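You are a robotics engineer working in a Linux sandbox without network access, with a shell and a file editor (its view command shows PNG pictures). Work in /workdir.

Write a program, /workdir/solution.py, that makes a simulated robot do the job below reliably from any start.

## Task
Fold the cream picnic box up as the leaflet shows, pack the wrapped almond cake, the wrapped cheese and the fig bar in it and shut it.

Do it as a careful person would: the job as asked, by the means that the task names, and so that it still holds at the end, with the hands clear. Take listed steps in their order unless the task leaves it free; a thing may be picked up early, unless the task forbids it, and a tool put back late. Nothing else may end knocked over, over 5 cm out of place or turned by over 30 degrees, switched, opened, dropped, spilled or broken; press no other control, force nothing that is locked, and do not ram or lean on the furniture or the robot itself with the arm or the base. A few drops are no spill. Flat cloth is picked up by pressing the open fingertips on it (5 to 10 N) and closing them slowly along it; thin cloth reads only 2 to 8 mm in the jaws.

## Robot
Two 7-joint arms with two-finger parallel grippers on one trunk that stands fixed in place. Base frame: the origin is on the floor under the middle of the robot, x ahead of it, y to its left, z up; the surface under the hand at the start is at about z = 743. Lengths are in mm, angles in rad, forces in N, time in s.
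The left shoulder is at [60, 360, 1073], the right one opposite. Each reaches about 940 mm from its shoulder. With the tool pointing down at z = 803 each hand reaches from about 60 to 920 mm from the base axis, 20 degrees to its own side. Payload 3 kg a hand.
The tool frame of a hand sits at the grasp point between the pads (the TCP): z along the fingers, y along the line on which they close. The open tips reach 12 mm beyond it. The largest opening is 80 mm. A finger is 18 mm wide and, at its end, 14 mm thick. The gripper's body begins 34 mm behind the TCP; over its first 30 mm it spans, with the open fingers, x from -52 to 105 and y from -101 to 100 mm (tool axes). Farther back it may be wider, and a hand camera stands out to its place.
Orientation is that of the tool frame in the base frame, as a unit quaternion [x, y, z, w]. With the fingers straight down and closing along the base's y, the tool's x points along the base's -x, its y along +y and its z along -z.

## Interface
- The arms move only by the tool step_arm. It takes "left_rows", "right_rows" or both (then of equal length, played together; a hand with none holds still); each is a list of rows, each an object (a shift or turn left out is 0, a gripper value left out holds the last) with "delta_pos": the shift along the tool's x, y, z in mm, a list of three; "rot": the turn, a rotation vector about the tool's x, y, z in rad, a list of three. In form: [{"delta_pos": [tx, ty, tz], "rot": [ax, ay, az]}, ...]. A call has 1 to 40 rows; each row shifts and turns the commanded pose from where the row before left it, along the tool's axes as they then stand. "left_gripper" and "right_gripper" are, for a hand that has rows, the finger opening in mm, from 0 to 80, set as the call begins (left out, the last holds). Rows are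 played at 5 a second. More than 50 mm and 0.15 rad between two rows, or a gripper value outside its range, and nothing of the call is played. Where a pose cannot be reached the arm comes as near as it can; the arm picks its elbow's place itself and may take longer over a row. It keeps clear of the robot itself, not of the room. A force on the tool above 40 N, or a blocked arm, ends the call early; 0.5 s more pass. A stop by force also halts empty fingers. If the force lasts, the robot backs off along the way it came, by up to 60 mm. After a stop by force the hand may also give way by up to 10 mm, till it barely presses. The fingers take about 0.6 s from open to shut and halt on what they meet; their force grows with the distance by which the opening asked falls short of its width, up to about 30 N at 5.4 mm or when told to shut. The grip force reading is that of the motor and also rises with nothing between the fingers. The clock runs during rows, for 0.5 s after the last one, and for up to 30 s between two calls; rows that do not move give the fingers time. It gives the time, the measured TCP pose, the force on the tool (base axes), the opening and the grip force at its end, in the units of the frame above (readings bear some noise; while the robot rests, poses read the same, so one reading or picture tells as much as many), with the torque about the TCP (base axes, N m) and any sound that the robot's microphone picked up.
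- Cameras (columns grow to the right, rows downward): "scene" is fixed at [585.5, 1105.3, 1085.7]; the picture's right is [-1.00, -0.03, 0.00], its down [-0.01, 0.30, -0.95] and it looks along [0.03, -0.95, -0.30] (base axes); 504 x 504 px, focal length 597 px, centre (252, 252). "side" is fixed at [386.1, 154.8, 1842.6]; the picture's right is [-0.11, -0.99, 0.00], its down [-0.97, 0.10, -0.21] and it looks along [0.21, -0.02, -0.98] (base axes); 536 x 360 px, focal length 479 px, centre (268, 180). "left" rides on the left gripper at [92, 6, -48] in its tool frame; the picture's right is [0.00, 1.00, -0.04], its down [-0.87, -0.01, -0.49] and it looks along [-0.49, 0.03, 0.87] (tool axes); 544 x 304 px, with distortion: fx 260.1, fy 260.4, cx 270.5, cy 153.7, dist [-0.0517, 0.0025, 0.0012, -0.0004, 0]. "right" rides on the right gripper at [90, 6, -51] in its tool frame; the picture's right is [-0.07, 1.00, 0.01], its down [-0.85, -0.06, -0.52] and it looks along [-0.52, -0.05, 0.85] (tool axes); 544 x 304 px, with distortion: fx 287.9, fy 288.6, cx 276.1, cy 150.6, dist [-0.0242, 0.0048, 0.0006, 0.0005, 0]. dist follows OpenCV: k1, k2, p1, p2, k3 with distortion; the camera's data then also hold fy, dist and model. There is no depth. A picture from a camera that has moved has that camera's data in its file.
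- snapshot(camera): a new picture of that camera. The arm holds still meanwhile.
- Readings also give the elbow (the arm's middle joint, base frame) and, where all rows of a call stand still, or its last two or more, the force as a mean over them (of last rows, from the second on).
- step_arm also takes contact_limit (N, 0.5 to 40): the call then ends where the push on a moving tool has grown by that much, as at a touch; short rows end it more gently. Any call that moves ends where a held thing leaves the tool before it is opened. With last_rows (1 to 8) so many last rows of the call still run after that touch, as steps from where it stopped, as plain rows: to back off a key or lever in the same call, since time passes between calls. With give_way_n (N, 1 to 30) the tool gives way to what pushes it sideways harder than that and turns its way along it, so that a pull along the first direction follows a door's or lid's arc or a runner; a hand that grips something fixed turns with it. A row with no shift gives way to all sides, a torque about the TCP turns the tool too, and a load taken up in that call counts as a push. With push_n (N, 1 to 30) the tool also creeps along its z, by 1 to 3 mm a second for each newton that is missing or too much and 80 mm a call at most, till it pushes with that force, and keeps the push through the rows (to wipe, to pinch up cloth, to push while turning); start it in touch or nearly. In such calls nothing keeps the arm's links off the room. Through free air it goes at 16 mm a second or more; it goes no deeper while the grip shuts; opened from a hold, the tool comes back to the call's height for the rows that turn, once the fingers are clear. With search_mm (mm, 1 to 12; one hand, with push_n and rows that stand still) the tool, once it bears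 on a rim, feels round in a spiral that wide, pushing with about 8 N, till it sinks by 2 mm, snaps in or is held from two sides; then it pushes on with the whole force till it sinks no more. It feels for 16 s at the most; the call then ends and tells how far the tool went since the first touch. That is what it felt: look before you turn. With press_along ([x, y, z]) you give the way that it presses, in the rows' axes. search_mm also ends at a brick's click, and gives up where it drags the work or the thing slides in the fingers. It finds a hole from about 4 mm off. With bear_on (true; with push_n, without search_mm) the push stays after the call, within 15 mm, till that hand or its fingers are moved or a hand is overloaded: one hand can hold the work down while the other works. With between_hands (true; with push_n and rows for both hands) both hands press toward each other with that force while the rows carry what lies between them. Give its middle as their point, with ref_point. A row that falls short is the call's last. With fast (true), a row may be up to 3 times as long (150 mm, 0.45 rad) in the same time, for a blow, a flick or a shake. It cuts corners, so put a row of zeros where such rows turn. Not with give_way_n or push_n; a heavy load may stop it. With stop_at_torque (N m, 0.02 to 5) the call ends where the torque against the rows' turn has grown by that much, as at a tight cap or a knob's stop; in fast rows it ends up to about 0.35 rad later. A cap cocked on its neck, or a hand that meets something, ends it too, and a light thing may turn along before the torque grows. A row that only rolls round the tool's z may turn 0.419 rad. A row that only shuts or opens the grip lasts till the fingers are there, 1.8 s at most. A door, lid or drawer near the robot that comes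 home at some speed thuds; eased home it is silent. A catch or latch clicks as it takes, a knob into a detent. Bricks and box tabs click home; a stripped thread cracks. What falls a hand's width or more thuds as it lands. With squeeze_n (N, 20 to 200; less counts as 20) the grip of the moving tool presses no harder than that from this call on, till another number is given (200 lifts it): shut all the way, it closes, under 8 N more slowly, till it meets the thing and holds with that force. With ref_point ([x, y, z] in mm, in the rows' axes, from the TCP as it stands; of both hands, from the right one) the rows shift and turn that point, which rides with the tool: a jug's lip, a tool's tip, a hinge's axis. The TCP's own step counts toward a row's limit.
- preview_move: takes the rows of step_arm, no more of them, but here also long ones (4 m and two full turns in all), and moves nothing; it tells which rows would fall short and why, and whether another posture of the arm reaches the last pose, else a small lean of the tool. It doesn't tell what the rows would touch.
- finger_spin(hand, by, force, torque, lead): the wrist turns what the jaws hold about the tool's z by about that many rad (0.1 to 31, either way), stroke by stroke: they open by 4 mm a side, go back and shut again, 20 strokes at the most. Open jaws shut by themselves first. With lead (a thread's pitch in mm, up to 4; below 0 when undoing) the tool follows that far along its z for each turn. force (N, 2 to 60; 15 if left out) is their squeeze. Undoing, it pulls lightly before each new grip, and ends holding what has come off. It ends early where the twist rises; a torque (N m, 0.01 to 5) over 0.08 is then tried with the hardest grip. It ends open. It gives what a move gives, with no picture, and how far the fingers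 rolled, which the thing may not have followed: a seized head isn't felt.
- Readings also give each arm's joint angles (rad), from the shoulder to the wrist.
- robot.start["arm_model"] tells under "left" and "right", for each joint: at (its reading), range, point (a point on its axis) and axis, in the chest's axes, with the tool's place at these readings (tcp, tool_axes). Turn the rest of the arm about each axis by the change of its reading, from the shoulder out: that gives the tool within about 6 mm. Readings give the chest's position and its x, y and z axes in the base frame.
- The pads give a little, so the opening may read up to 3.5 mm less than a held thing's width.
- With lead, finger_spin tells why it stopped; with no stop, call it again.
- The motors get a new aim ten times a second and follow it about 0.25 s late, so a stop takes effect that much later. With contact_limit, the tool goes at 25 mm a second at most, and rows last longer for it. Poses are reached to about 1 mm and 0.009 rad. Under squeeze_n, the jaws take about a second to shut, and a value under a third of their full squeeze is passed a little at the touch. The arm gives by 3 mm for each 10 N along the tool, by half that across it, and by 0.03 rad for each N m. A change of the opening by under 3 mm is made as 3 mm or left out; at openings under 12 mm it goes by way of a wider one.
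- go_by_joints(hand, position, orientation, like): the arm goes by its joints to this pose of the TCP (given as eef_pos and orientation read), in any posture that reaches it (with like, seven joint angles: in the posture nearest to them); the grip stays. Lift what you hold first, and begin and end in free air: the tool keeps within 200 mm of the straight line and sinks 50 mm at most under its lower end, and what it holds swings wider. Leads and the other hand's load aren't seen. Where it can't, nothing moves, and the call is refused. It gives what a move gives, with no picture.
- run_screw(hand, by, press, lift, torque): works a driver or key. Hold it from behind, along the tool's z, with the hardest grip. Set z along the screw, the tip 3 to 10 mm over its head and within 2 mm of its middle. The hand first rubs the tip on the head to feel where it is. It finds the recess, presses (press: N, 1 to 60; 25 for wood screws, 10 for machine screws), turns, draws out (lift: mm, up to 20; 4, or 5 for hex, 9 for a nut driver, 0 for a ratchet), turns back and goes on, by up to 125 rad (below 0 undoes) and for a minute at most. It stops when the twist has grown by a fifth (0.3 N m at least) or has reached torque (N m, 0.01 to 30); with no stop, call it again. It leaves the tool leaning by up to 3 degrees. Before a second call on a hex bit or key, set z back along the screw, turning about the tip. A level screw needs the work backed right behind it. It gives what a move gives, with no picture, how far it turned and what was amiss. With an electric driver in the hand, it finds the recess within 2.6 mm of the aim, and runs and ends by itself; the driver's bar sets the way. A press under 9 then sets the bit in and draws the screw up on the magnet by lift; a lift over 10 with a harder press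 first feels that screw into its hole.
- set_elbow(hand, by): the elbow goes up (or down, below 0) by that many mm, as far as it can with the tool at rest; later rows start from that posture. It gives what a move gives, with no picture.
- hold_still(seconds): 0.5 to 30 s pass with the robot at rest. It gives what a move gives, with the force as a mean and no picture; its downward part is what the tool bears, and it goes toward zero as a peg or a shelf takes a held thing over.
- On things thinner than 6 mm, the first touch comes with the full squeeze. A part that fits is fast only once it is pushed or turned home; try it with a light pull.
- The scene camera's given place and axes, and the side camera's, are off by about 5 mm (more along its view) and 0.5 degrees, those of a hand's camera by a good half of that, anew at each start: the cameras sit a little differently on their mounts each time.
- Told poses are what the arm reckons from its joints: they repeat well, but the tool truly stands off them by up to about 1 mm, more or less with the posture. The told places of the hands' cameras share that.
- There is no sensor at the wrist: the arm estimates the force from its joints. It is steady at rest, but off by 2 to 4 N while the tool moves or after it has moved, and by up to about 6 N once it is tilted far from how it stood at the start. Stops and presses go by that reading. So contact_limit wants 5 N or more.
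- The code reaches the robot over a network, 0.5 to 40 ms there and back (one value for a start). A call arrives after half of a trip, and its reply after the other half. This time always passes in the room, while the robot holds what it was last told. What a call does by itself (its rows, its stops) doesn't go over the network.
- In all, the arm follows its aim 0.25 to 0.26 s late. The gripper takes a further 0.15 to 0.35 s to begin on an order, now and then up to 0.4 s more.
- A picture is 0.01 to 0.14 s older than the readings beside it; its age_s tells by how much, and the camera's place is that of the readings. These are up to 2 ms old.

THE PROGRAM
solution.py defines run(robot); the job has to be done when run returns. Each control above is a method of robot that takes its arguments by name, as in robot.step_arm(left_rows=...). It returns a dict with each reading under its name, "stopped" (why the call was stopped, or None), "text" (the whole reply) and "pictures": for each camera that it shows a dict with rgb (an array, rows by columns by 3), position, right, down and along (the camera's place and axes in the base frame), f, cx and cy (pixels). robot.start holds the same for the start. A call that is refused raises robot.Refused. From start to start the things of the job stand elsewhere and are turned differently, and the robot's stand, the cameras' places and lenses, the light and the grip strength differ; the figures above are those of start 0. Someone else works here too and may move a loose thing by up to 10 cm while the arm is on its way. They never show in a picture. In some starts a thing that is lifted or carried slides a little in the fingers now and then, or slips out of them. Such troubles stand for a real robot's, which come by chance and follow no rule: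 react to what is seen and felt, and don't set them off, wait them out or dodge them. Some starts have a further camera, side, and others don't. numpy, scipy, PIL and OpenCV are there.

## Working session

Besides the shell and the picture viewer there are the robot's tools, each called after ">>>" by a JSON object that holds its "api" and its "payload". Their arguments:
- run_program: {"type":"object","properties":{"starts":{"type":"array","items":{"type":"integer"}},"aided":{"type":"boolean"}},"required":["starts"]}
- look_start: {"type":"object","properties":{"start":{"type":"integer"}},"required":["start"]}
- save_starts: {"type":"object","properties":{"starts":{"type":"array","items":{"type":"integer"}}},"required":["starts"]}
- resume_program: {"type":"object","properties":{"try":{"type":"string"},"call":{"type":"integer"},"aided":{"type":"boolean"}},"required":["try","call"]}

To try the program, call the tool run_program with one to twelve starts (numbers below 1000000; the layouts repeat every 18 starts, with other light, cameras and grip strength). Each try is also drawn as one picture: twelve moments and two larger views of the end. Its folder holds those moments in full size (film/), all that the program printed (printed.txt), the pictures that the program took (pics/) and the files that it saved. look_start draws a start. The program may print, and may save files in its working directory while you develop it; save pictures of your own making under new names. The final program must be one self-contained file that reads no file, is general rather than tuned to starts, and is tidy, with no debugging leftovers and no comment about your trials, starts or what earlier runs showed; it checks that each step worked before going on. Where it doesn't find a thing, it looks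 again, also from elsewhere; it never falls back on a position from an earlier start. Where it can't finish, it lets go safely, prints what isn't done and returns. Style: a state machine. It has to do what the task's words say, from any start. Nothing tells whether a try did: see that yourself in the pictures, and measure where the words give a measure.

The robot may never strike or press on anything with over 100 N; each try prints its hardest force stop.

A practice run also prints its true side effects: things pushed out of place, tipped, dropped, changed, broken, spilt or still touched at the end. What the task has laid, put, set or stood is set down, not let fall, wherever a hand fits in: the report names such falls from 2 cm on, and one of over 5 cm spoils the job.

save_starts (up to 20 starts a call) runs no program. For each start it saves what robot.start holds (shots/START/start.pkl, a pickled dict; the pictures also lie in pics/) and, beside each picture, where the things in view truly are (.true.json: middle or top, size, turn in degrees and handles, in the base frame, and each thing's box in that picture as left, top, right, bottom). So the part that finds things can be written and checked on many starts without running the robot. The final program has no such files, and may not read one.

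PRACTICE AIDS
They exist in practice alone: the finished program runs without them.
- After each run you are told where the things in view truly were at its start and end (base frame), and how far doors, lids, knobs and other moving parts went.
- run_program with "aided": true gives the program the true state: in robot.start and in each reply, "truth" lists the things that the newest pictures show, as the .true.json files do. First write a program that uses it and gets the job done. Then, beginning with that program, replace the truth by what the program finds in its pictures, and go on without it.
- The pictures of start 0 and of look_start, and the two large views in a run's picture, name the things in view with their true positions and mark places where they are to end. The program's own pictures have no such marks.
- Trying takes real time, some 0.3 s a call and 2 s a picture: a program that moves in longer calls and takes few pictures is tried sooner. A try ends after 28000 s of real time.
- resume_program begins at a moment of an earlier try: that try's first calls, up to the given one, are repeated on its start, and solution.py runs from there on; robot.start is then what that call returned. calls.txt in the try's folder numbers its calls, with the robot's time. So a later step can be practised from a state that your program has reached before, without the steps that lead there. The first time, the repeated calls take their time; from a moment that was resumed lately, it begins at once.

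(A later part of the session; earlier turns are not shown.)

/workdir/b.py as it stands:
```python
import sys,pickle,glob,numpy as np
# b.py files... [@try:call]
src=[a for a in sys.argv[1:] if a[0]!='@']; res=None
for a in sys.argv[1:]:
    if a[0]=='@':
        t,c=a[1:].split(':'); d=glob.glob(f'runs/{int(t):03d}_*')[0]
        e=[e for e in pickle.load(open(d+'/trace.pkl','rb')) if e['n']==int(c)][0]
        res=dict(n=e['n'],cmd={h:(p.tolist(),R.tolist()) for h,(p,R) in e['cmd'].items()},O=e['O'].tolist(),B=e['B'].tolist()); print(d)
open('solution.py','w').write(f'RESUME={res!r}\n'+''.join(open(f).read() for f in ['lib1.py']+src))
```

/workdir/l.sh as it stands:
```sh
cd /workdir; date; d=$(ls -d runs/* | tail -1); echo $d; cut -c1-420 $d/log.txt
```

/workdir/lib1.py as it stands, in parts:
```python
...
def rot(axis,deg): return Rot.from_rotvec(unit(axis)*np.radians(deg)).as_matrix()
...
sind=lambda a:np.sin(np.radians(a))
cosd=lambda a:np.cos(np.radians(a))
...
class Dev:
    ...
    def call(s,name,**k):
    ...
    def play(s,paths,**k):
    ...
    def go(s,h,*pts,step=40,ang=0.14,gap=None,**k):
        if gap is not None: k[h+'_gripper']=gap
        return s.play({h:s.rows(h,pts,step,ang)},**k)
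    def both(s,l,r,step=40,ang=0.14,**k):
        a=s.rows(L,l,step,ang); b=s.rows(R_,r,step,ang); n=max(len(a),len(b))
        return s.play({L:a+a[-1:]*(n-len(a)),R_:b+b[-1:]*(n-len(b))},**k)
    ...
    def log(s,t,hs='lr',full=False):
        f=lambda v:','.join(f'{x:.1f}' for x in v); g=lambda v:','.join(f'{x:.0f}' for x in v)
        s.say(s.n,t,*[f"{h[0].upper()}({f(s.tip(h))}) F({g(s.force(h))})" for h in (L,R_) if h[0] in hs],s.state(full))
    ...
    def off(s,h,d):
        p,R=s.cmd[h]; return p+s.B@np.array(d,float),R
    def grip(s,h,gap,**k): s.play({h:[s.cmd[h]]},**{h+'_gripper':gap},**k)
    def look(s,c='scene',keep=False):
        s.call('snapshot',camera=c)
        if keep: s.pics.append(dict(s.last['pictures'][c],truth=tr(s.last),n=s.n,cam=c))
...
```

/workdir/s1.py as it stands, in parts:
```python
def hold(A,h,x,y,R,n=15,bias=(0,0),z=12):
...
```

>>> {"api": "run_program", "payload": {"starts": [0,5,8,13,16,17], "aided": true}}

```text
start 0: the program ran to its end; ended at 37 s after 13 calls; force stops 0; side effects: none; picture: runs/039_start0/film.png
truly, at the start (base frame, mm): cream picnic box middle [586.0, 234.0, 744.0], turned 11.0 degrees; wrapped almond cake middle [550.0, -223.0, 764.0], turned -33.0 degrees; cream picnic box inside top [586.0, 235.0, 746.0], turned 11.0 degrees; wrapped cheese middle [589.0, -130.0, 763.0], turned -19.0 degrees; fig bar middle [636.0, -75.0, 762.0], turned -31.0 degrees; picnic serving board middle [594.0, -148.0, 748.0], turned 143.0 degrees; cream picnic box back wall middle [562.0, 359.0, 744.0], turned to -0.0 degrees (shut 90.0, open 0.0); cream picnic box right back ear middle [682.0, 381.0, 744.0], turned to 0.0 degrees (shut 90.0, open 0.0); cream picnic box right side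 middle [706.0, 257.0, 744.0], turned to 0.0 degrees (shut 90.0, open 0.0); cream picnic box lid middle [539.0, 478.0, 744.0], turned to 0.0 degrees (shut 90.0, open 0.0); cream picnic box left back ear middle [442.0, 335.0, 744.0], turned to 0.0 degrees (shut 90.0, open 0.0); cream picnic box right lid wing middle [648.0, 503.0, 744.0], turned to 0.0 degrees (shut 90.0, open 0.0); cream picnic box left side middle [466.0, 210.0, 744.0], turned to 0.0 degrees (shut 90.0, open 0.0); cream picnic box left lid wing middle [428.0, 460.0, 744.0], turned to 0.0 degrees (shut 90.0, open 0.0); cream picnic box front wall middle [611.0, 109.0, 744.0], turned to -0.0 degrees (shut 90.0, open 0.0); cream picnic box right front ear middle [730.0, 132.0, 744.0], turned to -0.0 degrees (shut 90.0, open 0.0)
truly, at the end (base frame, mm): cream picnic box middle [529.0, 251.0, 744.0], turned 5.0 degrees; wrapped almond cake middle [550.0, -223.0, 764.0], turned -33.0 degrees; cream picnic box inside top [529.0, 253.0, 746.0], turned 5.0 degrees; wrapped cheese middle [589.0, -130.0, 763.0], turned -19.0 degrees; fig bar middle [636.0, -75.0, 762.0], turned -31.0 degrees; cream picnic box left side middle [427.0, 242.0, 769.0], turned to 76.3 degrees (shut 90.0, open 0.0); cream picnic box right side middle [631.0, 261.0, 769.0], turned to 76.3 degrees (shut 90.0, open 0.0); cream picnic box right front ear middle [643.0, 134.0, 769.0], turned to -0.2 degrees (shut 90.0, open 0.0); cream picnic box left front ear middle [439.0, 115.0, 769.0], turned to -0.2 degrees (shut 90.0, open 0.0); cream picnic box left back ear middle [415.0, 368.0, 769.0], turned to 0.1 degrees (shut 90.0, open 0.0); cream picnic box right back ear middle [620.0, 387.0, 769.0], turned to 0.1 degrees (shut 90.0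, open 0.0); cream picnic box front wall middle [541.0, 124.0, 744.0], turned to 0.2 degrees (shut 90.0, open 0.0); cream picnic box back wall middle [517.0, 378.0, 744.0], turned to -0.0 degrees (shut 90.0, open 0.0); cream picnic box wall top middle [544.0, 96.0, 745.0], turned to -0.0 degrees (shut 90.0, open 0.0); cream picnic box inner wall middle [546.0, 67.0, 745.0], turned to -0.0 degrees (shut 90.0, open 0.0); cream picnic box left lid wing middle [394.0, 492.0, 744.0], turned to 0.0 degrees (shut 90.0, open 0.0)
truly, parts that move: cream picnic box back wall turns from 90 (shut) to 0 (open) degrees: -0 at the start, -1.4 to 1.5 on the way, -0 at the end; cream picnic box right back ear turns from 90 (shut) to 0 (open) degrees: 0 at the start, 0 to 1.3 on the way, 0.1 at the end; cream picnic box right side turns from 90 (shut) to 0 (open) degrees: 0 at the start, 0 to 132.9 on the way, 76.3 at the end; cream picnic box lid turns from 90 (shut) to 0 (open) degrees: 0 at the start, 0 to 0 on the way, 0 at the end; cream picnic box left back ear turns from 90 (shut) to 0 (open) degrees: 0 at the start, 0 to 1.3 on the way, 0.1 at the end; cream picnic box right lid wing turns from 90 (shut) to 0 (open) degrees: 0 at the start, 0 to 0 on the way, 0 at the end; cream picnic box left side turns from 90 (shut) to 0 (open) degrees: 0 at the start, 0 to 132.9 on the way, 76.3 at the end; cream picnic box left lid wing turns from 90 (shut) to 0 (open) degrees: 0 at the start, 0 to 0 on the way, 0 at the end

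start 5: the program ran to its end; ended at 40 s after 13 calls; force stops 0; side effects: none; picture: runs/039_start5/film.png
truly, at the start (base frame, mm): cream picnic box middle [572.0, 84.0, 740.0], turned 5.0 degrees; wrapped almond cake middle [694.0, -378.0, 759.0], turned 104.0 degrees; cream picnic box inside top [572.0, 85.0, 741.0], turned 5.0 degrees; wrapped cheese middle [599.0, -372.0, 758.0], turned -83.0 degrees; fig bar middle [537.0, -355.0, 758.0], turned 90.0 degrees; cream picnic box left side middle [450.0, 73.0, 740.0], turned to 0.0 degrees (shut 90.0, open 0.0); picnic serving board middle [618.0, -367.0, 744.0], turned -88.0 degrees; cream picnic box left front ear middle [462.0, -54.0, 740.0], turned to -0.0 degrees (shut 90.0, open 0.0); cream picnic box left back ear middle [439.0, 199.0, 740.0], turned to 0.0 degrees (shut 90.0, open 0.0); cream picnic box front wall middle [583.0, -43.0, 740.0], turned to -0.0 degrees (shut 90.0, open 0.0); cream picnic box back wall middle [561.0, 210.0, 740.0], turned to -0.0 degrees (shut 90.0, open 0.0); cream picnic box wall top middle [586.0, -72.0, 740.0], turned to -0.0 degrees (shut 90.0, open 0.0); cream picnic box inner wall middle [588.0, -100.0, 740.0], turned to 0.0 degrees (shut 90.0, open 0.0); cream picnic box right side middle [694.0, 94.0, 740.0], turned to 0.0 degrees (shut 90.0, open 0.0); cream picnic box right front ear middle [705.0, -33.0, 740.0], turned to -0.0 degrees (shut 90.0, open 0.0); cream picnic box right back ear middle [682.0, 220.0, 740.0], turned to 0.0 degrees (shut 90.0, open 0.0)
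truly, at the end (base frame, mm): cream picnic box middle [530.0, 251.0, 740.0], turned 5.0 degrees; wrapped almond cake middle [694.0, -378.0, 759.0], turned 104.0 degrees; cream picnic box inside top [530.0, 253.0, 742.0], turned 5.0 degrees; wrapped cheese middle [599.0, -372.0, 758.0], turned -83.0 degrees; fig bar middle [537.0, -355.0, 758.0], turned 90.0 degrees; cream picnic box left side middle [427.0, 242.0, 765.0], turned to 75.7 degrees (shut 90.0, open 0.0); cream picnic box right side middle [632.0, 260.0, 765.0], turned to 75.9 degrees (shut 90.0, open 0.0); cream picnic box right front ear middle [644.0, 133.0, 765.0], turned to -0.2 degrees (shut 90.0, open 0.0); cream picnic box left front ear middle [439.0, 115.0, 765.0], turned to -0.2 degrees (shut 90.0, open 0.0); cream picnic box left back ear middle [416.0, 368.0, 765.0], turned to 0.2 degrees (shut 90.0, open 0.0); cream picnic box right back ear middle [621.0, 387.0, 765.0], turned to 0.2 degrees (shut 90.0, open 0.0); cream picnic box front wall middle [541.0, 124.0, 740.0], turned to 0.2 degrees (shut 90.0, open 0.0); cream picnic box back wall middle [518.0, 378.0, 740.0], turned to -0.0 degrees (shut 90.0, open 0.0); cream picnic box wall top middle [544.0, 96.0, 740.0], turned to 0.0 degrees (shut 90.0, open 0.0); cream picnic box inner wall middle [546.0, 67.0, 740.0], turned to 0.0 degrees (shut 90.0, open 0.0); cream picnic box left lid wing middle [395.0, 493.0, 740.0], turned to 0.2 degrees (shut 90.0, open 0.0)
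truly, parts that move: cream picnic box left side turns from 90 (shut) to 0 (open) degrees: 0 at the start, 0 to 132 on the way, 75.7 at the end; cream picnic box left front ear turns from 90 (shut) to 0 (open) degrees: -0 at the start, -0.2 to -0 on the way, -0.2 at the end; cream picnic box left back ear turns from 90 (shut) to 0 (open) degrees: 0 at the start, 0 to 1.3 on the way, 0.2 at the end; cream picnic box front wall turns from 90 (shut) to 0 (open) degrees: -0 at the start, -0 to 0.8 on the way, 0.2 at the end; cream picnic box back wall turns from 90 (shut) to 0 (open) degrees: -0 at the start, -1.4 to 1.4 on the way, -0 at the end; cream picnic box wall top turns from 90 (shut) to 0 (open) degrees: -0 at the start, -0 to -0 on the way, 0 at the end; cream picnic box inner wall turns from 90 (shut) to 0 (open) degrees: 0 at the start, 0 to 0 on the way, 0 at the end; cream picnic box right side turns from 90 (shut) to 0 (open) degrees: 0 at the start, 0 to 132.4 on the way, 75.9 at the end

start 8: the program ran to its end; ended at 41 s after 13 calls; force stops 0; side effects: none; picture: runs/039_start8/film.png
truly, at the start (base frame, mm): cream picnic box middle [568.0, 99.0, 734.0], turned 54.0 degrees; wrapped almond cake middle [467.0, -218.0, 755.0], turned 70.0 degrees; cream picnic box inside top [567.0, 100.0, 735.0], turned 54.0 degrees; wrapped cheese middle [536.0, -253.0, 753.0], turned 157.0 degrees; fig bar middle [605.0, -256.0, 752.0], turned 101.0 degrees; cream picnic box right side middle [641.0, 197.0, 734.0], turned to 0.0 degrees (shut 90.0, open 0.0); cream picnic box right back ear middle [539.0, 272.0, 734.0], turned to 0.0 degrees (shut 90.0, open 0.0); cream picnic box back wall middle [466.0, 175.0, 734.0], turned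 to -0.0 degrees (shut 90.0, open 0.0); picnic serving board middle [543.0, -235.0, 738.0], turned 91.0 degrees; cream picnic box right front ear middle [743.0, 121.0, 734.0], turned to -0.0 degrees (shut 90.0, open 0.0); cream picnic box right lid wing middle [431.0, 339.0, 734.0], turned to 0.0 degrees (shut 90.0, open 0.0); cream picnic box front wall middle [670.0, 23.0, 734.0], turned to -0.0 degrees (shut 90.0, open 0.0); cream picnic box lid middle [367.0, 247.0, 734.0], turned to 0.0 degrees (shut 90.0, open 0.0); cream picnic box left side middle [495.0, 1.0, 734.0], turned to 0.0 degrees (shut 90.0, open 0.0); cream picnic box left back ear middle [393.0, 76.0, 734.0], turned to 0.0 degrees (shut 90.0, open 0.0); cream picnic box wall top middle [693.0, 6.0, 734.0], turned to -0.0 degrees (shut 90.0, open 0.0)
truly, at the end (base frame, mm): cream picnic box middle [528.0, 251.0, 734.0], turned 5.0 degrees; wrapped almond cake middle [467.0, -218.0, 755.0], turned 70.0 degrees; cream picnic box inside top [528.0, 253.0, 735.0], turned 5.0 degrees; wrapped cheese middle [536.0, -253.0, 753.0], turned 157.0 degrees; fig bar middle [605.0, -256.0, 752.0], turned 101.0 degrees; cream picnic box left side middle [427.0, 242.0, 759.0], turned to 77.5 degrees (shut 90.0, open 0.0); cream picnic box right side middle [631.0, 261.0, 759.0], turned to 75.4 degrees (shut 90.0, open 0.0); cream picnic box left front ear middle [438.0, 115.0, 759.0], turned to -0.8 degrees (shut 90.0, open 0.0); cream picnic box right front ear middle [642.0, 134.0, 758.0], turned to -0.1 degrees (shut 90.0, open 0.0); cream picnic box left back ear middle [415.0, 368.0, 759.0], turned to -0.8 degrees (shut 90.0, open 0.0); cream picnic box right back ear middle [619.0, 387.0, 759.0], turned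 to 0.2 degrees (shut 90.0, open 0.0); cream picnic box front wall middle [540.0, 125.0, 734.0], turned to 0.2 degrees (shut 90.0, open 0.0); cream picnic box back wall middle [517.0, 378.0, 734.0], turned to -0.0 degrees (shut 90.0, open 0.0); cream picnic box wall top middle [542.0, 96.0, 734.0], turned to 0.0 degrees (shut 90.0, open 0.0); cream picnic box inner wall middle [545.0, 68.0, 734.0], turned to -0.0 degrees (shut 90.0, open 0.0); cream picnic box right lid wing middle [617.0, 513.0, 734.0], turned to 0.1 degrees (shut 90.0, open 0.0)
truly, parts that move: cream picnic box right side turns from 90 (shut) to 0 (open) degrees: 0 at the start, 0 to 131.5 on the way, 75.4 at the end; cream picnic box right back ear turns from 90 (shut) to 0 (open) degrees: 0 at the start, 0 to 1.3 on the way, 0.2 at the end; cream picnic box back wall turns from 90 (shut) to 0 (open) degrees: -0 at the start, -1.4 to 1.3 on the way, -0 at the end; cream picnic box right front ear turns from 90 (shut) to 0 (open) degrees: -0 at the start, -0.1 to -0 on the way, -0.1 at the end; cream picnic box right lid wing turns from 90 (shut) to 0 (open) degrees: 0 at the start, 0 to 0.1 on the way, 0.1 at the end; cream picnic box front wall turns from 90 (shut) to 0 (open) degrees: -0 at the start, -0 to 0.8 on the way, 0.2 at the end; cream picnic box lid turns from 90 (shut) to 0 (open) degrees: 0 at the start, 0 to 0 on the way, 0 at the end; cream picnic box left side turns from 90 (shut) to 0 (open) degrees: 0 at the start, 0 to 134.9 on the way, 77.5 at the end

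start 13: the program ran to its end; ended at 39 s after 13 calls; force stops 0; side effects: none; picture: runs/039_start13/film.png
truly, at the start (base frame, mm): cream picnic box middle [675.0, 243.0, 738.0], turned 18.0 degrees; wrapped almond cake middle [669.0, -98.0, 759.0], turned -37.0 degrees; cream picnic box inside top [675.0, 244.0, 740.0], turned 18.0 degrees; wrapped cheese middle [644.0, -168.0, 757.0], turned 147.0 degrees; fig bar middle [592.0, -243.0, 757.0], turned -28.0 degrees; cream picnic box left side middle [559.0, 206.0, 738.0], turned to 0.0 degrees (shut 90.0, open 0.0); cream picnic box left back ear middle [521.0, 327.0, 738.0], turned to 0.0 degrees (shut 90.0, open 0.0); picnic serving board middle [650.0, -179.0, 743.0], turned -32.0 degrees; cream picnic box left front ear middle [597.0, 84.0, 738.0], turned to -0.0 degrees (shut 90.0, open 0.0); cream picnic box back wall middle [637.0, 364.0, 738.0], turned to -0.0 degrees (shut 90.0, open 0.0); cream picnic box left lid wing middle [492.0, 450.0, 738.0], turned to 0.0 degrees (shut 90.0, open 0.0); cream picnic box front wall middle [714.0, 121.0, 738.0], turned to -0.0 degrees (shut 90.0, open 0.0); cream picnic box wall top middle [722.0, 94.0, 738.0], turned to -0.0 degrees (shut 90.0, open 0.0); cream picnic box inner wall middle [731.0, 67.0, 738.0], turned to 0.0 degrees (shut 90.0, open 0.0); cream picnic box lid middle [600.0, 480.0, 738.0], turned to 0.0 degrees (shut 90.0, open 0.0); cream picnic box right side middle [792.0, 279.0, 738.0], turned to 0.0 degrees (shut 90.0, open 0.0)
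truly, at the end (base frame, mm): cream picnic box middle [528.0, 250.0, 739.0], turned 5.0 degrees; wrapped almond cake middle [669.0, -98.0, 759.0], turned -37.0 degrees; cream picnic box inside top [528.0, 252.0, 740.0], turned 5.0 degrees; wrapped cheese middle [644.0, -168.0, 757.0], turned 147.0 degrees; fig bar middle [592.0, -243.0, 757.0], turned -28.0 degrees; cream picnic box left side middle [427.0, 241.0, 764.0], turned to 77.2 degrees (shut 90.0, open 0.0); cream picnic box right side middle [631.0, 260.0, 763.0], turned to 75.2 degrees (shut 90.0, open 0.0); cream picnic box right front ear middle [642.0, 133.0, 763.0], turned to -0.1 degrees (shut 90.0, open 0.0); cream picnic box left front ear middle [438.0, 114.0, 763.0], turned to -0.4 degrees (shut 90.0, open 0.0); cream picnic box left back ear middle [415.0, 368.0, 763.0], turned to -0.2 degrees (shut 90.0, open 0.0); cream picnic box right back ear middle [620.0, 386.0, 763.0], turned to 0.3 degrees (shut 90.0, open 0.0); cream picnic box front wall middle [540.0, 124.0, 739.0], turned to 0.2 degrees (shut 90.0, open 0.0); cream picnic box back wall middle [517.0, 377.0, 738.0], turned to -0.0 degrees (shut 90.0, open 0.0); cream picnic box wall top middle [542.0, 95.0, 739.0], turned to 0.0 degrees (shut 90.0, open 0.0); cream picnic box inner wall middle [545.0, 67.0, 739.0], turned to 0.0 degrees (shut 90.0, open 0.0); cream picnic box left lid wing middle [394.0, 492.0, 739.0], turned to 0.0 degrees (shut 90.0, open 0.0)
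truly, parts that move: cream picnic box left side turns from 90 (shut) to 0 (open) degrees: 0 at the start, 0 to 134.3 on the way, 77.2 at the end; cream picnic box left back ear turns from 90 (shut) to 0 (open) degrees: 0 at the start, -0.2 to 1.3 on the way, -0.2 at the end; cream picnic box left front ear turns from 90 (shut) to 0 (open) degrees: -0 at the start, -0.4 to -0 on the way, -0.4 at the end; cream picnic box back wall turns from 90 (shut) to 0 (open) degrees: -0 at the start, -1.4 to 1.3 on the way, -0 at the end; cream picnic box left lid wing turns from 90 (shut) to 0 (open) degrees: 0 at the start, 0 to 0 on the way, 0 at the end; cream picnic box front wall turns from 90 (shut) to 0 (open) degrees: -0 at the start, -0 to 1 on the way, 0.2 at the end; cream picnic box wall top turns from 90 (shut) to 0 (open) degrees: -0 at the start, -0 to -0 on the way, 0 at the end; cream picnic box inner wall turns from 90 (shut) to 0 (open) degrees: 0 at the start, 0 to 0 on the way, 0 at the end

start 16: the program ran to its end; ended at 70 s after 16 calls; force stops 0; side effects: none; picture: runs/039_start16/film.png
truly, at the start (base frame, mm): cream picnic box middle [630.0, 238.0, 744.0], turned -27.0 degrees; wrapped almond cake middle [569.0, -249.0, 764.0], turned -129.0 degrees; cream picnic box inside top [630.0, 240.0, 745.0], turned -27.0 degrees; wrapped cheese middle [597.0, -168.0, 762.0], turned -15.0 degrees; fig bar middle [611.0, -111.0, 762.0], turned 174.0 degrees; cream picnic box left side middle [520.0, 293.0, 744.0], turned to 0.0 degrees (shut 90.0, open 0.0); cream picnic box front wall middle [573.0, 124.0, 744.0], turned to -0.0 degrees (shut 90.0, open 0.0); cream picnic box right side middle [739.0, 183.0, 744.0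], turned to 0.0 degrees (shut 90.0, open 0.0); cream picnic box back wall middle [687.0, 352.0, 744.0], turned to -0.0 degrees (shut 90.0, open 0.0); cream picnic box wall top middle [560.0, 98.0, 744.0], turned to -0.0 degrees (shut 90.0, open 0.0); cream picnic box left front ear middle [464.0, 179.0, 744.0], turned to -0.0 degrees (shut 90.0, open 0.0); cream picnic box inner wall middle [547.0, 73.0, 744.0], turned to 0.0 degrees (shut 90.0, open 0.0); cream picnic box left back ear middle [577.0, 406.0, 744.0], turned to 0.0 degrees (shut 90.0, open 0.0); cream picnic box right front ear middle [682.0, 69.0, 744.0], turned to -0.0 degrees (shut 90.0, open 0.0); cream picnic box right back ear middle [795.0, 297.0, 744.0], turned to 0.0 degrees (shut 90.0, open 0.0); picnic serving board middle [597.0, -168.0, 748.0], turned 165.0 degrees
truly, at the end (base frame, mm): cream picnic box middle [617.0, 239.0, 744.0], turned -27.0 degrees; wrapped almond cake middle [569.0, -249.0, 764.0], turned -129.0 degrees; cream picnic box inside top [617.0, 241.0, 745.0], turned -27.0 degrees; wrapped cheese middle [597.0, -168.0, 762.0], turned -15.0 degrees; fig bar middle [611.0, -111.0, 762.0], turned 174.0 degrees; cream picnic box back wall middle [674.0, 353.0, 744.0], turned to -0.0 degrees (shut 90.0, open 0.0); cream picnic box right side middle [726.0, 184.0, 744.0], turned to 0.0 degrees (shut 90.0, open 0.0); cream picnic box right back ear middle [783.0, 297.0, 744.0], turned to 0.0 degrees (shut 90.0, open 0.0); cream picnic box left side middle [508.0, 294.0, 744.0], turned to 0.0 degrees (shut 90.0, open 0.0); cream picnic box front wall middle [559.0, 126.0, 744.0], turned to 0.0 degrees (shut 90.0, open 0.0); cream picnic box left back ear middle [565.0,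 407.0, 744.0], turned to 0.0 degrees (shut 90.0, open 0.0); cream picnic box left front ear middle [450.0, 180.0, 744.0], turned to 0.0 degrees (shut 90.0, open 0.0); cream picnic box right front ear middle [668.0, 70.0, 744.0], turned to 0.0 degrees (shut 90.0, open 0.0); cream picnic box wall top middle [546.0, 100.0, 744.0], turned to -0.0 degrees (shut 90.0, open 0.0); cream picnic box lid middle [729.0, 462.0, 744.0], turned to 0.0 degrees (shut 90.0, open 0.0); cream picnic box inner wall middle [533.0, 75.0, 744.0], turned to -0.0 degrees (shut 90.0, open 0.0)
truly, parts that move: cream picnic box left side turns from 90 (shut) to 0 (open) degrees: 0 at the start, 0 to 0 on the way, 0 at the end; cream picnic box front wall turns from 90 (shut) to 0 (open) degrees: -0 at the start, -0 to -0 on the way, 0 at the end; cream picnic box right side turns from 90 (shut) to 0 (open) degrees: 0 at the start, 0 to 0 on the way, 0 at the end; cream picnic box back wall turns from 90 (shut) to 0 (open) degrees: -0 at the start, -0 to -0 on the way, -0 at the end; cream picnic box wall top turns from 90 (shut) to 0 (open) degrees: -0 at the start, -0 to -0 on the way, -0 at the end; cream picnic box left front ear turns from 90 (shut) to 0 (open) degrees: -0 at the start, -0 to -0 on the way, 0 at the end; cream picnic box inner wall turns from 90 (shut) to 0 (open) degrees: 0 at the start, 0 to 0 on the way, -0 at the end; cream picnic box left back ear turns from 90 (shut) to 0 (open) degrees: 0 at the start, 0 to 0 on the way, 0 at the end

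start 17: the program ran to its end; ended at 38 s after 13 calls; force stops 0; side effects: none; picture: runs/039_start17/film.png
truly, at the start (base frame, mm): cream picnic box middle [499.0, 102.0, 745.0], turned 29.0 degrees; wrapped almond cake middle [771.0, -287.0, 766.0], turned 87.0 degrees; cream picnic box inside top [498.0, 103.0, 747.0], turned 29.0 degrees; wrapped cheese middle [701.0, -257.0, 764.0], turned 98.0 degrees; fig bar middle [628.0, -272.0, 764.0], turned 82.0 degrees; cream picnic box back wall middle [437.0, 213.0, 745.0], turned to -0.0 degrees (shut 90.0, open 0.0); cream picnic box right back ear middle [544.0, 272.0, 745.0], turned to 0.0 degrees (shut 90.0, open 0.0); cream picnic box right side middle [606.0, 161.0, 745.0], turned to 0.0 degrees (shut 90.0, open 0.0); picnic serving board middle [689.0, -265.0, 749.0], turned -102.0 degrees; cream picnic box left back ear middle [331.0, 153.0, 745.0], turned to 0.0 degrees (shut 90.0, open 0.0); cream picnic box left side middle [392.0, 42.0, 745.0], turned to 0.0 degrees (shut 90.0, open 0.0); cream picnic box lid middle [377.0, 319.0, 745.0], turned to 0.0 degrees (shut 90.0, open 0.0); cream picnic box right lid wing middle [474.0, 377.0, 745.0], turned to 0.0 degrees (shut 90.0, open 0.0); cream picnic box front wall middle [561.0, -9.0, 745.0], turned to -0.0 degrees (shut 90.0, open 0.0); cream picnic box right front ear middle [668.0, 50.0, 745.0], turned to -0.0 degrees (shut 90.0, open 0.0); cream picnic box left front ear middle [455.0, -69.0, 745.0], turned to -0.0 degrees (shut 90.0, open 0.0)
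truly, at the end (base frame, mm): cream picnic box middle [527.0, 250.0, 745.0], turned 5.0 degrees; wrapped almond cake middle [771.0, -287.0, 766.0], turned 87.0 degrees; cream picnic box inside top [527.0, 252.0, 747.0], turned 5.0 degrees; wrapped cheese middle [701.0, -257.0, 764.0], turned 98.0 degrees; fig bar middle [628.0, -272.0, 764.0], turned 82.0 degrees; cream picnic box left side middle [426.0, 241.0, 770.0], turned to 77.6 degrees (shut 90.0, open 0.0); cream picnic box right side middle [630.0, 259.0, 770.0], turned to 74.4 degrees (shut 90.0, open 0.0); cream picnic box left front ear middle [436.0, 114.0, 770.0], turned to -1.0 degrees (shut 90.0, open 0.0); cream picnic box right back ear middle [619.0, 385.0, 770.0], turned to 0.4 degrees (shut 90.0, open 0.0); cream picnic box left back ear middle [414.0, 367.0, 770.0], turned to -0.9 degrees (shut 90.0, open 0.0); cream picnic box right front ear middle [641.0, 132.0, 770.0], turned to -0.1 degrees (shut 90.0, open 0.0); cream picnic box front wall middle [538.0, 123.0, 745.0], turned to 0.3 degrees (shut 90.0, open 0.0); cream picnic box back wall middle [516.0, 377.0, 745.0], turned to -0.0 degrees (shut 90.0, open 0.0); cream picnic box wall top middle [541.0, 95.0, 745.0], turned to 0.0 degrees (shut 90.0, open 0.0); picnic box leaflet middle [855.0, 137.0, 876.0], turned -88.0 degrees; cream picnic box inner wall middle [543.0, 66.0, 746.0], turned to -0.0 degrees (shut 90.0, open 0.0)
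truly, parts that move: cream picnic box back wall turns from 90 (shut) to 0 (open) degrees: -0 at the start, -1.2 to 1.7 on the way, -0 at the end; cream picnic box right back ear turns from 90 (shut) to 0 (open) degrees: 0 at the start, 0 to 1.3 on the way, 0.4 at the end; cream picnic box right side turns from 90 (shut) to 0 (open) degrees: 0 at the start, 0 to 130 on the way, 74.4 at the end; cream picnic box left back ear turns from 90 (shut) to 0 (open) degrees: 0 at the start, -0.9 to 1.3 on the way, -0.9 at the end; cream picnic box left side turns from 90 (shut) to 0 (open) degrees: 0 at the start, 0 to 135 on the way, 77.6 at the end; cream picnic box lid turns from 90 (shut) to 0 (open) degrees: 0 at the start, 0 to 0 on the way, 0 at the end; cream picnic box right lid wing turns from 90 (shut) to 0 (open) degrees: 0 at the start, 0 to 0 on the way, 0 at the end; cream picnic box front wall turns from 90 (shut) to 0 (open) degrees: -0 at the start, -0 to 0.9 on the way, 0.3 at the end
```

```bash
cd /workdir; for d in $(ls -d runs/* | tail -6); do echo $d; cut -c1-260 $d/log.txt; done
```

```text
runs/039_start0
4 table L(153.3,-0.0,1.2) F(-2,2,6) R(-153.4,1.0,1.3) F(-4,-1,7) box=[586,234,744]/11/0
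6 lift L(147.4,0.9,8.4) F(7,2,-2) R(-147.3,0.8,7.2) F(-5,0,-1) B=-1 box=[586,234,750]/11/0
7 carried L(146.6,1.1,8.3) F(6,3,-1) R(-148.2,1.1,8.3) F(-5,1,2) box=[529,251,751]/5/0
8 level L(148.4,1.8,10.3) F(11,1,-0) R(-150.0,1.6,9.8) F(-10,1,2) L=1 R=1 LB=1 RB=1 F=1 box=[529,252,764]/5/2
9 buckle L(145.3,1.9,7.9) F(28,3,2) R(-149.0,2.4,4.0) F(-26,-0,1) L=14 R=19 B=2 box=[528,252,747]/5/1
10 arc L(119.1,1.6,35.1) F(8,1,3) R(-119.8,1.6,35.4) F(-6,3,3) L=67 R=63 B=0 box=[528,252,744]/5/0
12 held L(70.6,0.2,31.3) F(3,2,4) R(-72.1,1.5,32.4) F(-3,2,6) L=133 R=133 LB=0 RB=0 F=0
13 rel t=37.3 L=76 R=76 box=[529,251,744]/5/0
runs/039_start13
4 table L(152.8,-0.3,0.8) F(-1,0,4) R(-152.2,0.1,1.1) F(-2,-3,8) box=[675,243,738]/18/0
6 lift L(147.5,0.5,8.0) F(8,-0,-2) R(-147.5,0.4,5.6) F(-8,-2,-1) B=-1 box=[675,243,744]/18/0
7 carried L(147.5,-0.1,8.0) F(6,1,-1) R(-147.7,0.0,6.9) F(-3,-0,0) box=[530,250,745]/5/0
8 level L(148.7,0.3,10.3) F(12,1,-1) R(-150.0,1.0,8.0) F(-10,0,-1) L=2 R=1 LB=1 RB=1 F=1 box=[529,252,758]/5/2
9 buckle L(145.5,1.4,7.7) F(26,1,2) R(-149.3,1.8,3.1) F(-25,-3,1) L=14 R=19 B=1 box=[529,252,741]/5/1
10 arc L(119.0,0.2,35.0) F(8,1,3) R(-119.8,0.8,34.5) F(-6,0,1) L=67 R=63 B=0 box=[528,251,738]/5/0
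12 held L(71.0,-0.1,31.2) F(4,1,4) R(-72.9,0.4,31.6) F(-4,1,3) L=134 R=131 LB=0 RB=0 F=0
13 rel t=39.3 L=77 R=75 box=[528,250,739]/5/0
runs/039_start16
  TEXT 2 right hand out of reach, approached as far as the arm can: row 9 (row 9: the arm would meet the other arm; short by 14.0 mm and 0.017 rad)
  TEXT 3 right hand out of reach, approached as far as the arm can: row 4 (row 4: the arm would meet the other arm; short by 32.0 mm and 0.017 rad)
5 table L(153.0,-0.5,-1.2) F(1,-3,3) R(-111.9,-84.9,108.7) F(-0,-2,1) box=[630,238,744]/-27/0
9 lift L(144.4,-0.3,4.0) F(-0,-1,-0) R(-113.6,-85.2,136.4) F(-1,-1,0) box=[627,240,744]/-27/0
10 carried L(143.3,-0.1,3.9) F(-0,-3,0) R(-156.5,-100.1,133.9) F(1,-1,1) 
11 level L(143.5,-0.6,6.6) F(-1,-2,0) R(-155.6,-99.8,136.4) F(1,-1,2) box=[622,240,744]/-27/0
12 buckle L(135.1,-0.8,1.9) F(2,-1,5) R(-147.5,-99.0,133.2) F(0,-1,1) box=[618,239,744]/-27/0
13 arc L(114.8,-0.7,30.3) F(2,-1,-1) R(-129.7,-97.0,160.3) F(0,0,-1) box=[617,239,744]/-27/0
15 held L(68.6,-1.0,27.3) F(2,-3,2) R(-83.8,-92.1,157.7) F(-0,-1,1) 
16 rel t=69.5 
runs/039_start17
4 table L(153.5,0.3,0.4) F(-2,1,5) R(-152.5,-0.0,0.6) F(1,-1,2) box=[499,102,745]/29/0
6 lift L(147.8,1.1,6.8) F(7,-0,-1) R(-147.6,0.4,6.1) F(-6,1,-2) B=-1 box=[499,102,750]/29/0
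7 carried L(147.2,1.4,7.2) F(6,-1,0) R(-148.5,1.2,6.9) F(-7,2,-3) box=[529,250,751]/5/0
8 level L(148.2,1.5,9.6) F(14,1,-1) R(-150.8,0.6,8.4) F(-11,-2,-2) L=1 R=1 LB=1 RB=1 F=1 box=[529,251,765]/5/2
9 buckle L(145.4,2.5,6.8) F(28,1,1) R(-149.5,2.4,3.7) F(-27,-2,-0) L=14 R=18 B=2 box=[528,252,748]/5/2
10 arc L(119.1,1.0,34.0) F(8,1,3) R(-120.7,0.5,34.6) F(-5,1,1) L=67 R=62 B=0 box=[527,251,745]/5/0
12 held L(70.5,0.1,30.9) F(3,-0,6) R(-73.3,0.8,31.6) F(-3,1,1) L=135 R=130 LF=-1 LB=-1 RB=0 F=0 box=[526,250,745]/5/0
13 rel t=38.2 L=78 R=74 box=[527,250,745]/5/0
runs/039_start5
4 table L(152.6,-0.2,0.3) F(1,1,4) R(-152.6,0.5,0.7) F(-1,-2,10) box=[572,84,740]/5/0
6 lift L(146.8,0.9,7.6) F(8,-0,-1) R(-148.0,0.3,6.6) F(-6,-1,1) B=-1 box=[571,84,746]/5/0
7 carried L(147.1,-0.3,8.0) F(8,-0,-1) R(-147.7,-0.9,5.8) F(-5,1,1) box=[530,250,745]/5/1
8 level L(148.7,1.0,10.1) F(12,0,-1) R(-149.7,0.9,7.8) F(-11,-1,1) L=1 R=1 LB=1 RB=1 F=1 box=[530,252,760]/5/2
9 buckle L(145.3,1.6,8.4) F(28,0,1) R(-148.8,1.7,2.3) F(-25,-2,0) L=14 R=20 B=1 box=[529,252,742]/5/1
10 arc L(118.8,0.0,34.0) F(9,0,1) R(-120.1,0.3,33.8) F(-8,-0,4) L=65 R=65 B=0 box=[529,251,740]/5/0
12 held L(71.3,0.4,31.2) F(6,-1,3) R(-72.6,1.1,31.1) F(-2,2,5) L=132 R=132 LB=0 RB=0 F=0 box=[530,251,740]/5/0
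13 rel t=39.6 L=76 R=76
runs/039_start8
4 table L(153.2,-0.5,0.5) F(-2,1,5) R(-152.7,-0.7,0.3) F(-3,2,7) box=[568,99,734]/54/0
6 lift L(147.4,0.6,5.9) F(6,1,-1) R(-147.2,-0.4,5.6) F(-6,-0,-1) B=-1 box=[568,99,739]/54/0
7 carried L(146.5,0.2,7.0) F(6,-0,-1) R(-148.8,-0.1,5.7) F(-6,-1,-0) box=[529,250,739]/5/0
8 level L(148.4,0.1,9.4) F(13,0,0) R(-150.6,0.5,7.3) F(-14,-3,0) L=2 R=1 LB=1 RB=1 F=1 box=[529,252,753]/5/2
9 buckle L(145.4,1.8,6.7) F(28,2,2) R(-149.9,2.0,1.5) F(-26,-2,1) L=13 R=18 B=1 box=[528,253,736]/5/1
10 arc L(119.1,0.5,34.2) F(9,1,4) R(-120.9,0.9,33.6) F(-7,-0,2) L=66 R=62 B=0 box=[528,252,734]/5/0
12 held L(70.8,-0.3,30.5) F(3,2,4) R(-73.1,0.5,30.5) F(-6,-0,3) L=135 R=132 LF=-1 LB=-1 RB=0 F=0 box=[527,251,734]/5/0
13 rel t=40.9 L=78 R=75 box=[528,251,734]/5/0
```

```bash
cd /workdir
cat > g2.py <<'EOF'
def chain(B,Lid=0,Fl=0):
    p=np.array([0,101.5,1.5]); R=rot(X,B); p1=p+R@(0,50.9,0); R1=rot(X,B+Lid); p2=p1+R1@(0,193.1,0)
    return (p1,R1),(p2,rot(X,B+Lid+Fl))
def ear(A,h,sx,sy,w,top,LEAN=0):
    R=rot(X,-sy*10)@rot(Z,w)
    def Q(a,dz=0,s=36,rad=15):
        p=np.array([sx*96.5,sy*98,1.5])+rot(Y,sx*LEAN)@(sx*(-s*sind(a)+rad*cosd(a)),sy*(s*cosd(a)+rad*sind(a)),36)
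        return A.P(p[0],p[1],30+dz,R)
    A.go(h,Q(45,80),gap=0); A.go(h,Q(45),step=20)
    A.go(h,*[Q(a) for a in np.arange(top,45,-8)[::-1]]); A.call('hold_still',seconds=4); A.log(f'ear{top}')
    A.go(h,*[Q(a) for a in np.linspace(top,60,7)],Q(60,90),step=20); A.log('rel','')
def back(A):
    P=A.P; A.pt={L:TIP,R_:TIP}; W=rot(Z,180)
    p,R=A.cmd[L]; A.go(L,(p-R[:,2]*40,R),(p-R[:,2]*40+Z*60,R),step=20)
    ear(A,L,-1,1,-90,158)
    def box(u): Rb=rot(X,20*min(u,2-u)); return np.array([0,-100-110*min(u,1),50*min(u,2-u)**.5])-Rb@(0,-100,0),Rb
    def rh(u): o,Rb=box(u); return P(*(o+Rb@(0,-98.2,20)),Rb@W)
    def lh(u,B,Lid,Fl,r=18,dy=0):
        o,Rb=box(u); p,Rf=chain(B,Lid,Fl)[1]; return P(*(o+Y*dy+Rb@(p+Rf@(0,r,0))),Rb@Rf@rot(X,-90))
    A.go(L,P(0,330,230,rot(X,-45)),lh(1,-2.7,-2,0,150),gap=80)
    A.go(R_,*[rh(u) for u in np.linspace(0,1,15)[1:]**2]); A.log('lifted','r')
    A.go(L,lh(1,-2.7,-2,0),step=15); A.grip(L,0); A.log(f"flap {A.last['left_finger_gap']}")
    U=np.linspace(0,1,15)[1:]; U=1-(1-U)**2
    A.play({L:[lh(1+u,15*u,10*u,0,18+u) for u in U],R_:[rh(1+u) for u in U]}); A.look(); A.log('level')
    for b in (30,50,70,86):
        A.go(L,*[lh(2,b,15,-5,19) for b in range(b-12,b+1,4)]); A.log(f'B{b}')
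    A.look(); A.call('hold_still',seconds=3); A.log('held')
    A.go(L,*[lh(2,b,10,0,18) for b in range(85,44,-5)]); A.log('B45')
    A.go(L,*[lh(2,45,10,f,18) for f in range(5,106,5)]); A.log('Fl105'); A.call('hold_still',seconds=3)
    A.go(L,*[lh(2,45,10,f,18) for f in range(100,54,-5)]); A.log('Fl55')
    A.grip(R_,60); A.go(R_,A.off(R_,(0,0,90)),A.off(R_,(-200,-100,200)),step=20); A.log('free','l',True)
    A.go(L,*[lh(2,b,5,55,18) for b in range(45,-1,-3)]); A.log('tipped','l')
    A.go(L,lh(2,0,5,55,18,-100),step=10); A.log('slid','l')
    A.grip(L,50); A.go(L,lh(2,0,5,55,100,-100),step=15); A.O+=A.B@(0,-210,0); A.look(); A.log('off','',True)
def main(A,P):
    back(A)
EOF
python3 b.py g2.py @38:101
```

```text
runs/038_start12
```

>>> {"api": "resume_program", "payload": {"try": "038_start12", "call": 101, "aided": true}}

```text
start 12: the program ran to its end; ended at 289 s after 29 calls; force stops 0; side effects: none; picture: runs/040_start12/film.png
truly, at the start (base frame, mm): cream picnic box middle [651.0, 251.0, 745.0], turned 10.0 degrees; wrapped almond cake middle [603.0, -173.0, 765.0], turned -34.0 degrees; cream picnic box inside top [651.0, 253.0, 747.0], turned 10.0 degrees; wrapped cheese middle [654.0, -97.0, 763.0], turned -88.0 degrees; fig bar middle [735.0, -69.0, 764.0], turned 129.0 degrees; cream picnic box left side middle [531.0, 231.0, 745.0], turned to 0.0 degrees (shut 90.0, open 0.0); picnic serving board middle [671.0, -119.0, 749.0], turned 133.0 degrees; cream picnic box left back ear middle [510.0, 356.0, 745.0], turned to 0.0 degrees (shut 90.0, open 0.0); cream picnic box back wall middle [630.0, 377.0, 745.0], turned to -0.0 degrees (shut 90.0, open 0.0); cream picnic box left front ear middle [552.0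, 105.0, 745.0], turned to -0.0 degrees (shut 90.0, open 0.0); cream picnic box front wall middle [672.0, 126.0, 745.0], turned to -0.0 degrees (shut 90.0, open 0.0); cream picnic box left lid wing middle [498.0, 482.0, 745.0], turned to 0.0 degrees (shut 90.0, open 0.0); cream picnic box right side middle [772.0, 272.0, 745.0], turned to 0.0 degrees (shut 90.0, open 0.0); cream picnic box lid middle [610.0, 497.0, 745.0], turned to 0.0 degrees (shut 90.0, open 0.0); cream picnic box right back ear middle [750.0, 397.0, 745.0], turned to 0.0 degrees (shut 90.0, open 0.0); cream picnic box wall top middle [677.0, 97.0, 745.0], turned to -0.0 degrees (shut 90.0, open 0.0)
truly, at the end (base frame, mm): cream picnic box middle [544.0, 75.0, 745.0], turned 5.0 degrees; wrapped almond cake middle [603.0, -173.0, 765.0], turned -34.0 degrees; cream picnic box inside top [544.0, 76.0, 747.0], turned 5.0 degrees; wrapped cheese middle [654.0, -97.0, 763.0], turned -88.0 degrees; fig bar middle [735.0, -69.0, 764.0], turned 129.0 degrees; cream picnic box lid flap middle [516.0, 407.0, 858.0], turned to 51.6 degrees (shut 90.0, open 0.0); cream picnic box lid middle [524.0, 312.0, 802.0], turned to -2.9 degrees (shut 90.0, open 0.0); cream picnic box left lid wing middle [412.0, 306.0, 803.0], turned to 0.3 degrees (shut 90.0, open 0.0); cream picnic box right lid wing middle [636.0, 324.0, 803.0], turned to 0.1 degrees (shut 90.0, open 0.0); cream picnic box back wall middle [534.0, 199.0, 756.0], turned to 24.6 degrees (shut 90.0, open 0.0); cream picnic box left side middle [448.0, 67.0, 771.0], turned to 88.8 degrees (shut 90.0, open 0.0); cream picnic box wall top middle [553.0, -23.0, 797.0], turned to 80.6 degrees (shut 90.0, open 0.0); cream picnic box left back ear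 middle [468.0, 166.0, 771.0], turned to 91.8 degrees (shut 90.0, open 0.0); cream picnic box right back ear middle [605.0, 176.0, 771.0], turned to 93.9 degrees (shut 90.0, open 0.0); cream picnic box inner wall middle [552.0, -20.0, 772.0], turned to 98.5 degrees (shut 90.0, open 0.0); cream picnic box right side middle [641.0, 83.0, 771.0], turned to 88.8 degrees (shut 90.0, open 0.0)
truly, parts that move: cream picnic box left side turns from 90 (shut) to 0 (open) degrees: 0 at the start, 0 to 88.8 on the way, 88.8 at the end; cream picnic box left back ear turns from 90 (shut) to 0 (open) degrees: 0 at the start, 0 to 159.4 on the way, 91.8 at the end; cream picnic box back wall turns from 90 (shut) to 0 (open) degrees: -0 at the start, -3.2 to 90.5 on the way, 24.6 at the end; cream picnic box left front ear turns from 90 (shut) to 0 (open) degrees: -0 at the start, -0 to -0 on the way, -0 at the end; cream picnic box front wall turns from 90 (shut) to 0 (open) degrees: -0 at the start, -0 to 90.4 on the way, 89.5 at the end; cream picnic box left lid wing turns from 90 (shut) to 0 (open) degrees: 0 at the start, 0 to 0.3 on the way, 0.3 at the end; cream picnic box right side turns from 90 (shut) to 0 (open) degrees: 0 at the start, 0 to 88.8 on the way, 88.8 at the end; cream picnic box lid turns from 90 (shut) to 0 (open) degrees: 0 at the start, -2.9 to 14 on the way, -2.9 at the end
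```

```bash
cd /workdir; sh l.sh
```

```text
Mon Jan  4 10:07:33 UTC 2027
runs/040_start12
106 ear158 L(-69.5,70.8,30.6) F(-0,2,5) R(-0.1,-98.1,20.1) F(-1,-0,-1) L=89 R=89 LB=159 RB=94 F=90 T=81 I=99 box=[529,241,745]/5/0
107 rel LB=92 box=[530,241,745]/5/0
109 lifted R(-0.4,-214.2,69.9) F(-1,0,-1) B=-3 Lid=-2 box=[540,125,829]/5/20
111 flap 2.9 L(-0.6,231.1,191.7) F(5,3,6) R(0.1,-214.6,69.4) F(-1,1,-1) box=[541,125,829]/5/19
113 level L(-0.5,233.6,104.4) F(4,3,7) R(0.7,-207.9,20.2) F(0,-2,0) Lid=11 Fl=1 box=[540,132,747]/5/1
114 B30 L(-0.6,187.4,175.9) F(2,5,6) R(-0.0,-208.4,20.1) F(0,-2,0) Lid=14 Fl=-4 box=[540,131,746]/5/1
115 B50 L(-0.6,115.8,232.9) F(1,3,4) R(-0.1,-208.2,20.4) F(-2,-2,1) Lid=13 box=[540,131,746]/5/0
116 B70 L(-0.6,29.6,260.5) F(-2,1,2) R(-0.0,-208.1,20.5) F(0,-1,0) Lid=11 box=[539,131,746]/5/0
117 B86 L(0.1,-43.7,261.3) F(-3,0,0) R(0.3,-208.4,20.5) F(2,-0,0) B=90 Lid=10 box=[540,131,746]/5/0
119 held L(-0.2,-43.7,261.3) F(-3,-0,0) R(0.2,-208.4,20.4) F(2,-0,0) Lid=9
120 B45 L(-0.3,148.6,212.2) F(-1,4,7) R(0.0,-208.5,20.1) F(1,-2,-0) Lid=2 Fl=1 box=[540,131,745]/5/0
121 Fl105 L(-0.4,121.1,203.0) F(-1,-4,-6) R(0.7,-208.1,20.5) F(-0,-0,-2) Lid=4 Fl=106 box=[540,131,746]/5/0
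123 Fl55 L(-0.2,132.3,213.9) F(-3,-2,-2) R(0.6,-208.2,20.3) F(0,-1,-2) Lid=3 Fl=57 box=[540,131,745]/5/0
125 free L(0.0,132.0,213.3) F(-2,-4,-4) L=89 R=89 RB=94 F=90 T=81 I=98 B=51 Lid=2 Fl=57 box=[541,130,745]/5/0
126 tipped L(-0.2,243.6,36.0) F(-0,0,4) B=26 Lid=-2 Fl=56 box=[538,136,779]/5/20
127 slid L(-0.6,143.6,35.3) F(1,1,5) Fl=57 box=[547,36,779]/5/20
130 off L=89 LB=92 RB=94 F=90 T=81 I=98 B=25 Lid=-3 Fl=52 box=[544,75,745]/5/0
```

```bash
cd /workdir
cat > w1.py <<'EOF'
CM=np.array([[.527,0,.12],[0,.5,0],[.12,0,.45]])
def chain(B,Lid=0,Fl=0):
    p=np.array([0,101.5,1.5]); R=rot(X,B); p1=p+R@(0,50.9,0); R1=rot(X,B+Lid); p2=p1+R1@(0,193.1,0)
    return (p1,R1),(p2,rot(X,B+Lid+Fl))
def letgo(A):
    P=A.P
    def lh(B,Lid,Fl,r=18):
        p,Rf=chain(B,Lid,Fl)[1]; return P(*(p+Rf@(0,r,0)),Rf@rot(X,-90))
    A.O+=A.B@(0,-110,0)
    A.go(L,*[lh(b,-2,54) for b in range(51,24,-3)]); A.grip(L,60); A.go(L,lh(27,-2,54,100),step=15)
    A.grip(R_,60); A.go(R_,A.off(R_,(0,0,110)),step=20); A.look(); A.log('free','',True)
def wings(A,stage=0,top=150):
    P=A.P; A.pt={L:(8.6,0,12),R_:(-8.6,0,12)}; z0={L:.3,R_:.8}; H=91.5; D=45.3; E=H+D-.5
    def Q(h,x,z,t=0,yaw=0,roll=0,fy=0,up=0,N=0,V=0,lam=0):
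        sg=1 if h==L else -1; d=CM@(-sg*N,0,-V); c=np.array([0,101.5,0]); Rl=rot(X,lam)
        return P(*(c+Rl@((.7+sg*x+d[0],254+fy,z+z0[h]+d[2])-c)),Rl@rot(Z,sg*yaw)@rot(Y,sg*t)@rot(X,roll),(sg*8.6,fy,12-up))
    def sym(*pts,**k): A.both([Q(L,*p) for p in pts],[Q(R_,*p) for p in pts],**k)
    def arc(a,up,t,rest=0,extra=5):
        x=H+D*cosd(a)+1.5*sind(a); z=1.5+D*sind(a)-1.5*cosd(a)
        return (x,z,t,0,0,0,up,min(24,min(305,14*(a-rest))/(z-1.5)+extra*cosd(a)),extra*sind(a))
    def path(a,f=1,up=14,lam=0):
        r=D if a<=90 else D-up; F=f*270/r
        x=H+r*cosd(a)+1.5*sind(a); z=1.5+r*sind(a)-1.5*cosd(a)
        if a<=90: return (x,z,0,0,0,0,up,F/sind(a)+2*f*cosd(a),2*f)
        return (x,z,min(22,(a-90)*.8),0,0,0,0,F*sind(a)+2*f*cosd(a),-F*cosd(a)+2*f*sind(a),lam)
    if stage<1:
        A.go(L,Q(L,E+6,130,0,15,20,-31,12),gap=60); A.go(R_,P(-150,0,160),Q(R_,E+6,130,0,15,20,-31,12),gap=60); A.log('above')
        sym((E+6,80,0,15,20,-31,12)); sym((E+6,18,-2.5,15,20,-31,12),step=6); A.log('down')
        sym((E,18,-2.5,15,20,-31,12,6),step=2); A.log('near')
        sym((E,18,-2.5,-4,20,-33,12,7),(E,18,-2.5,-4,8,-33,12,7),(E,18,-2.5,0,8,-33,12,8),(E,18,-8,0,0,0,12,9),step=4,ang=.04); A.log('level')
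    if stage<2:
        sym((E,14.5,-8,0,0,0,12,16),arc(18,12,-8),step=1.5); A.log('buckle')
        sym(*[arc(a,12,min(0,-8+(a-20)/3)) for a in range(20,63,3)]); A.log('arc')
    sym(*[path(a) for a in range(66,131,4)]); A.log('130')
    sym(*[path(a) for a in range(134,top+1,4)]); A.call('hold_still',seconds=4); A.log('held')
    sym(*[path(a,max(0,1-(top-a)/35)) for a in np.linspace(top,108,7)]); A.log('back')
    sym(*[path(108,0,lam=l) for l in np.linspace(0,22,9)]); A.log('up')
    sym((125,30,10,0,0,0,0,0,0,22),(140,130,0,0,0,0,0,0,0,15),step=15); A.look(); A.log('rel','',True)
def main(A,P):
    letgo(A); wings(A)
EOF
python3 b.py w1.py @40:123
```

```text
runs/040_start12
```

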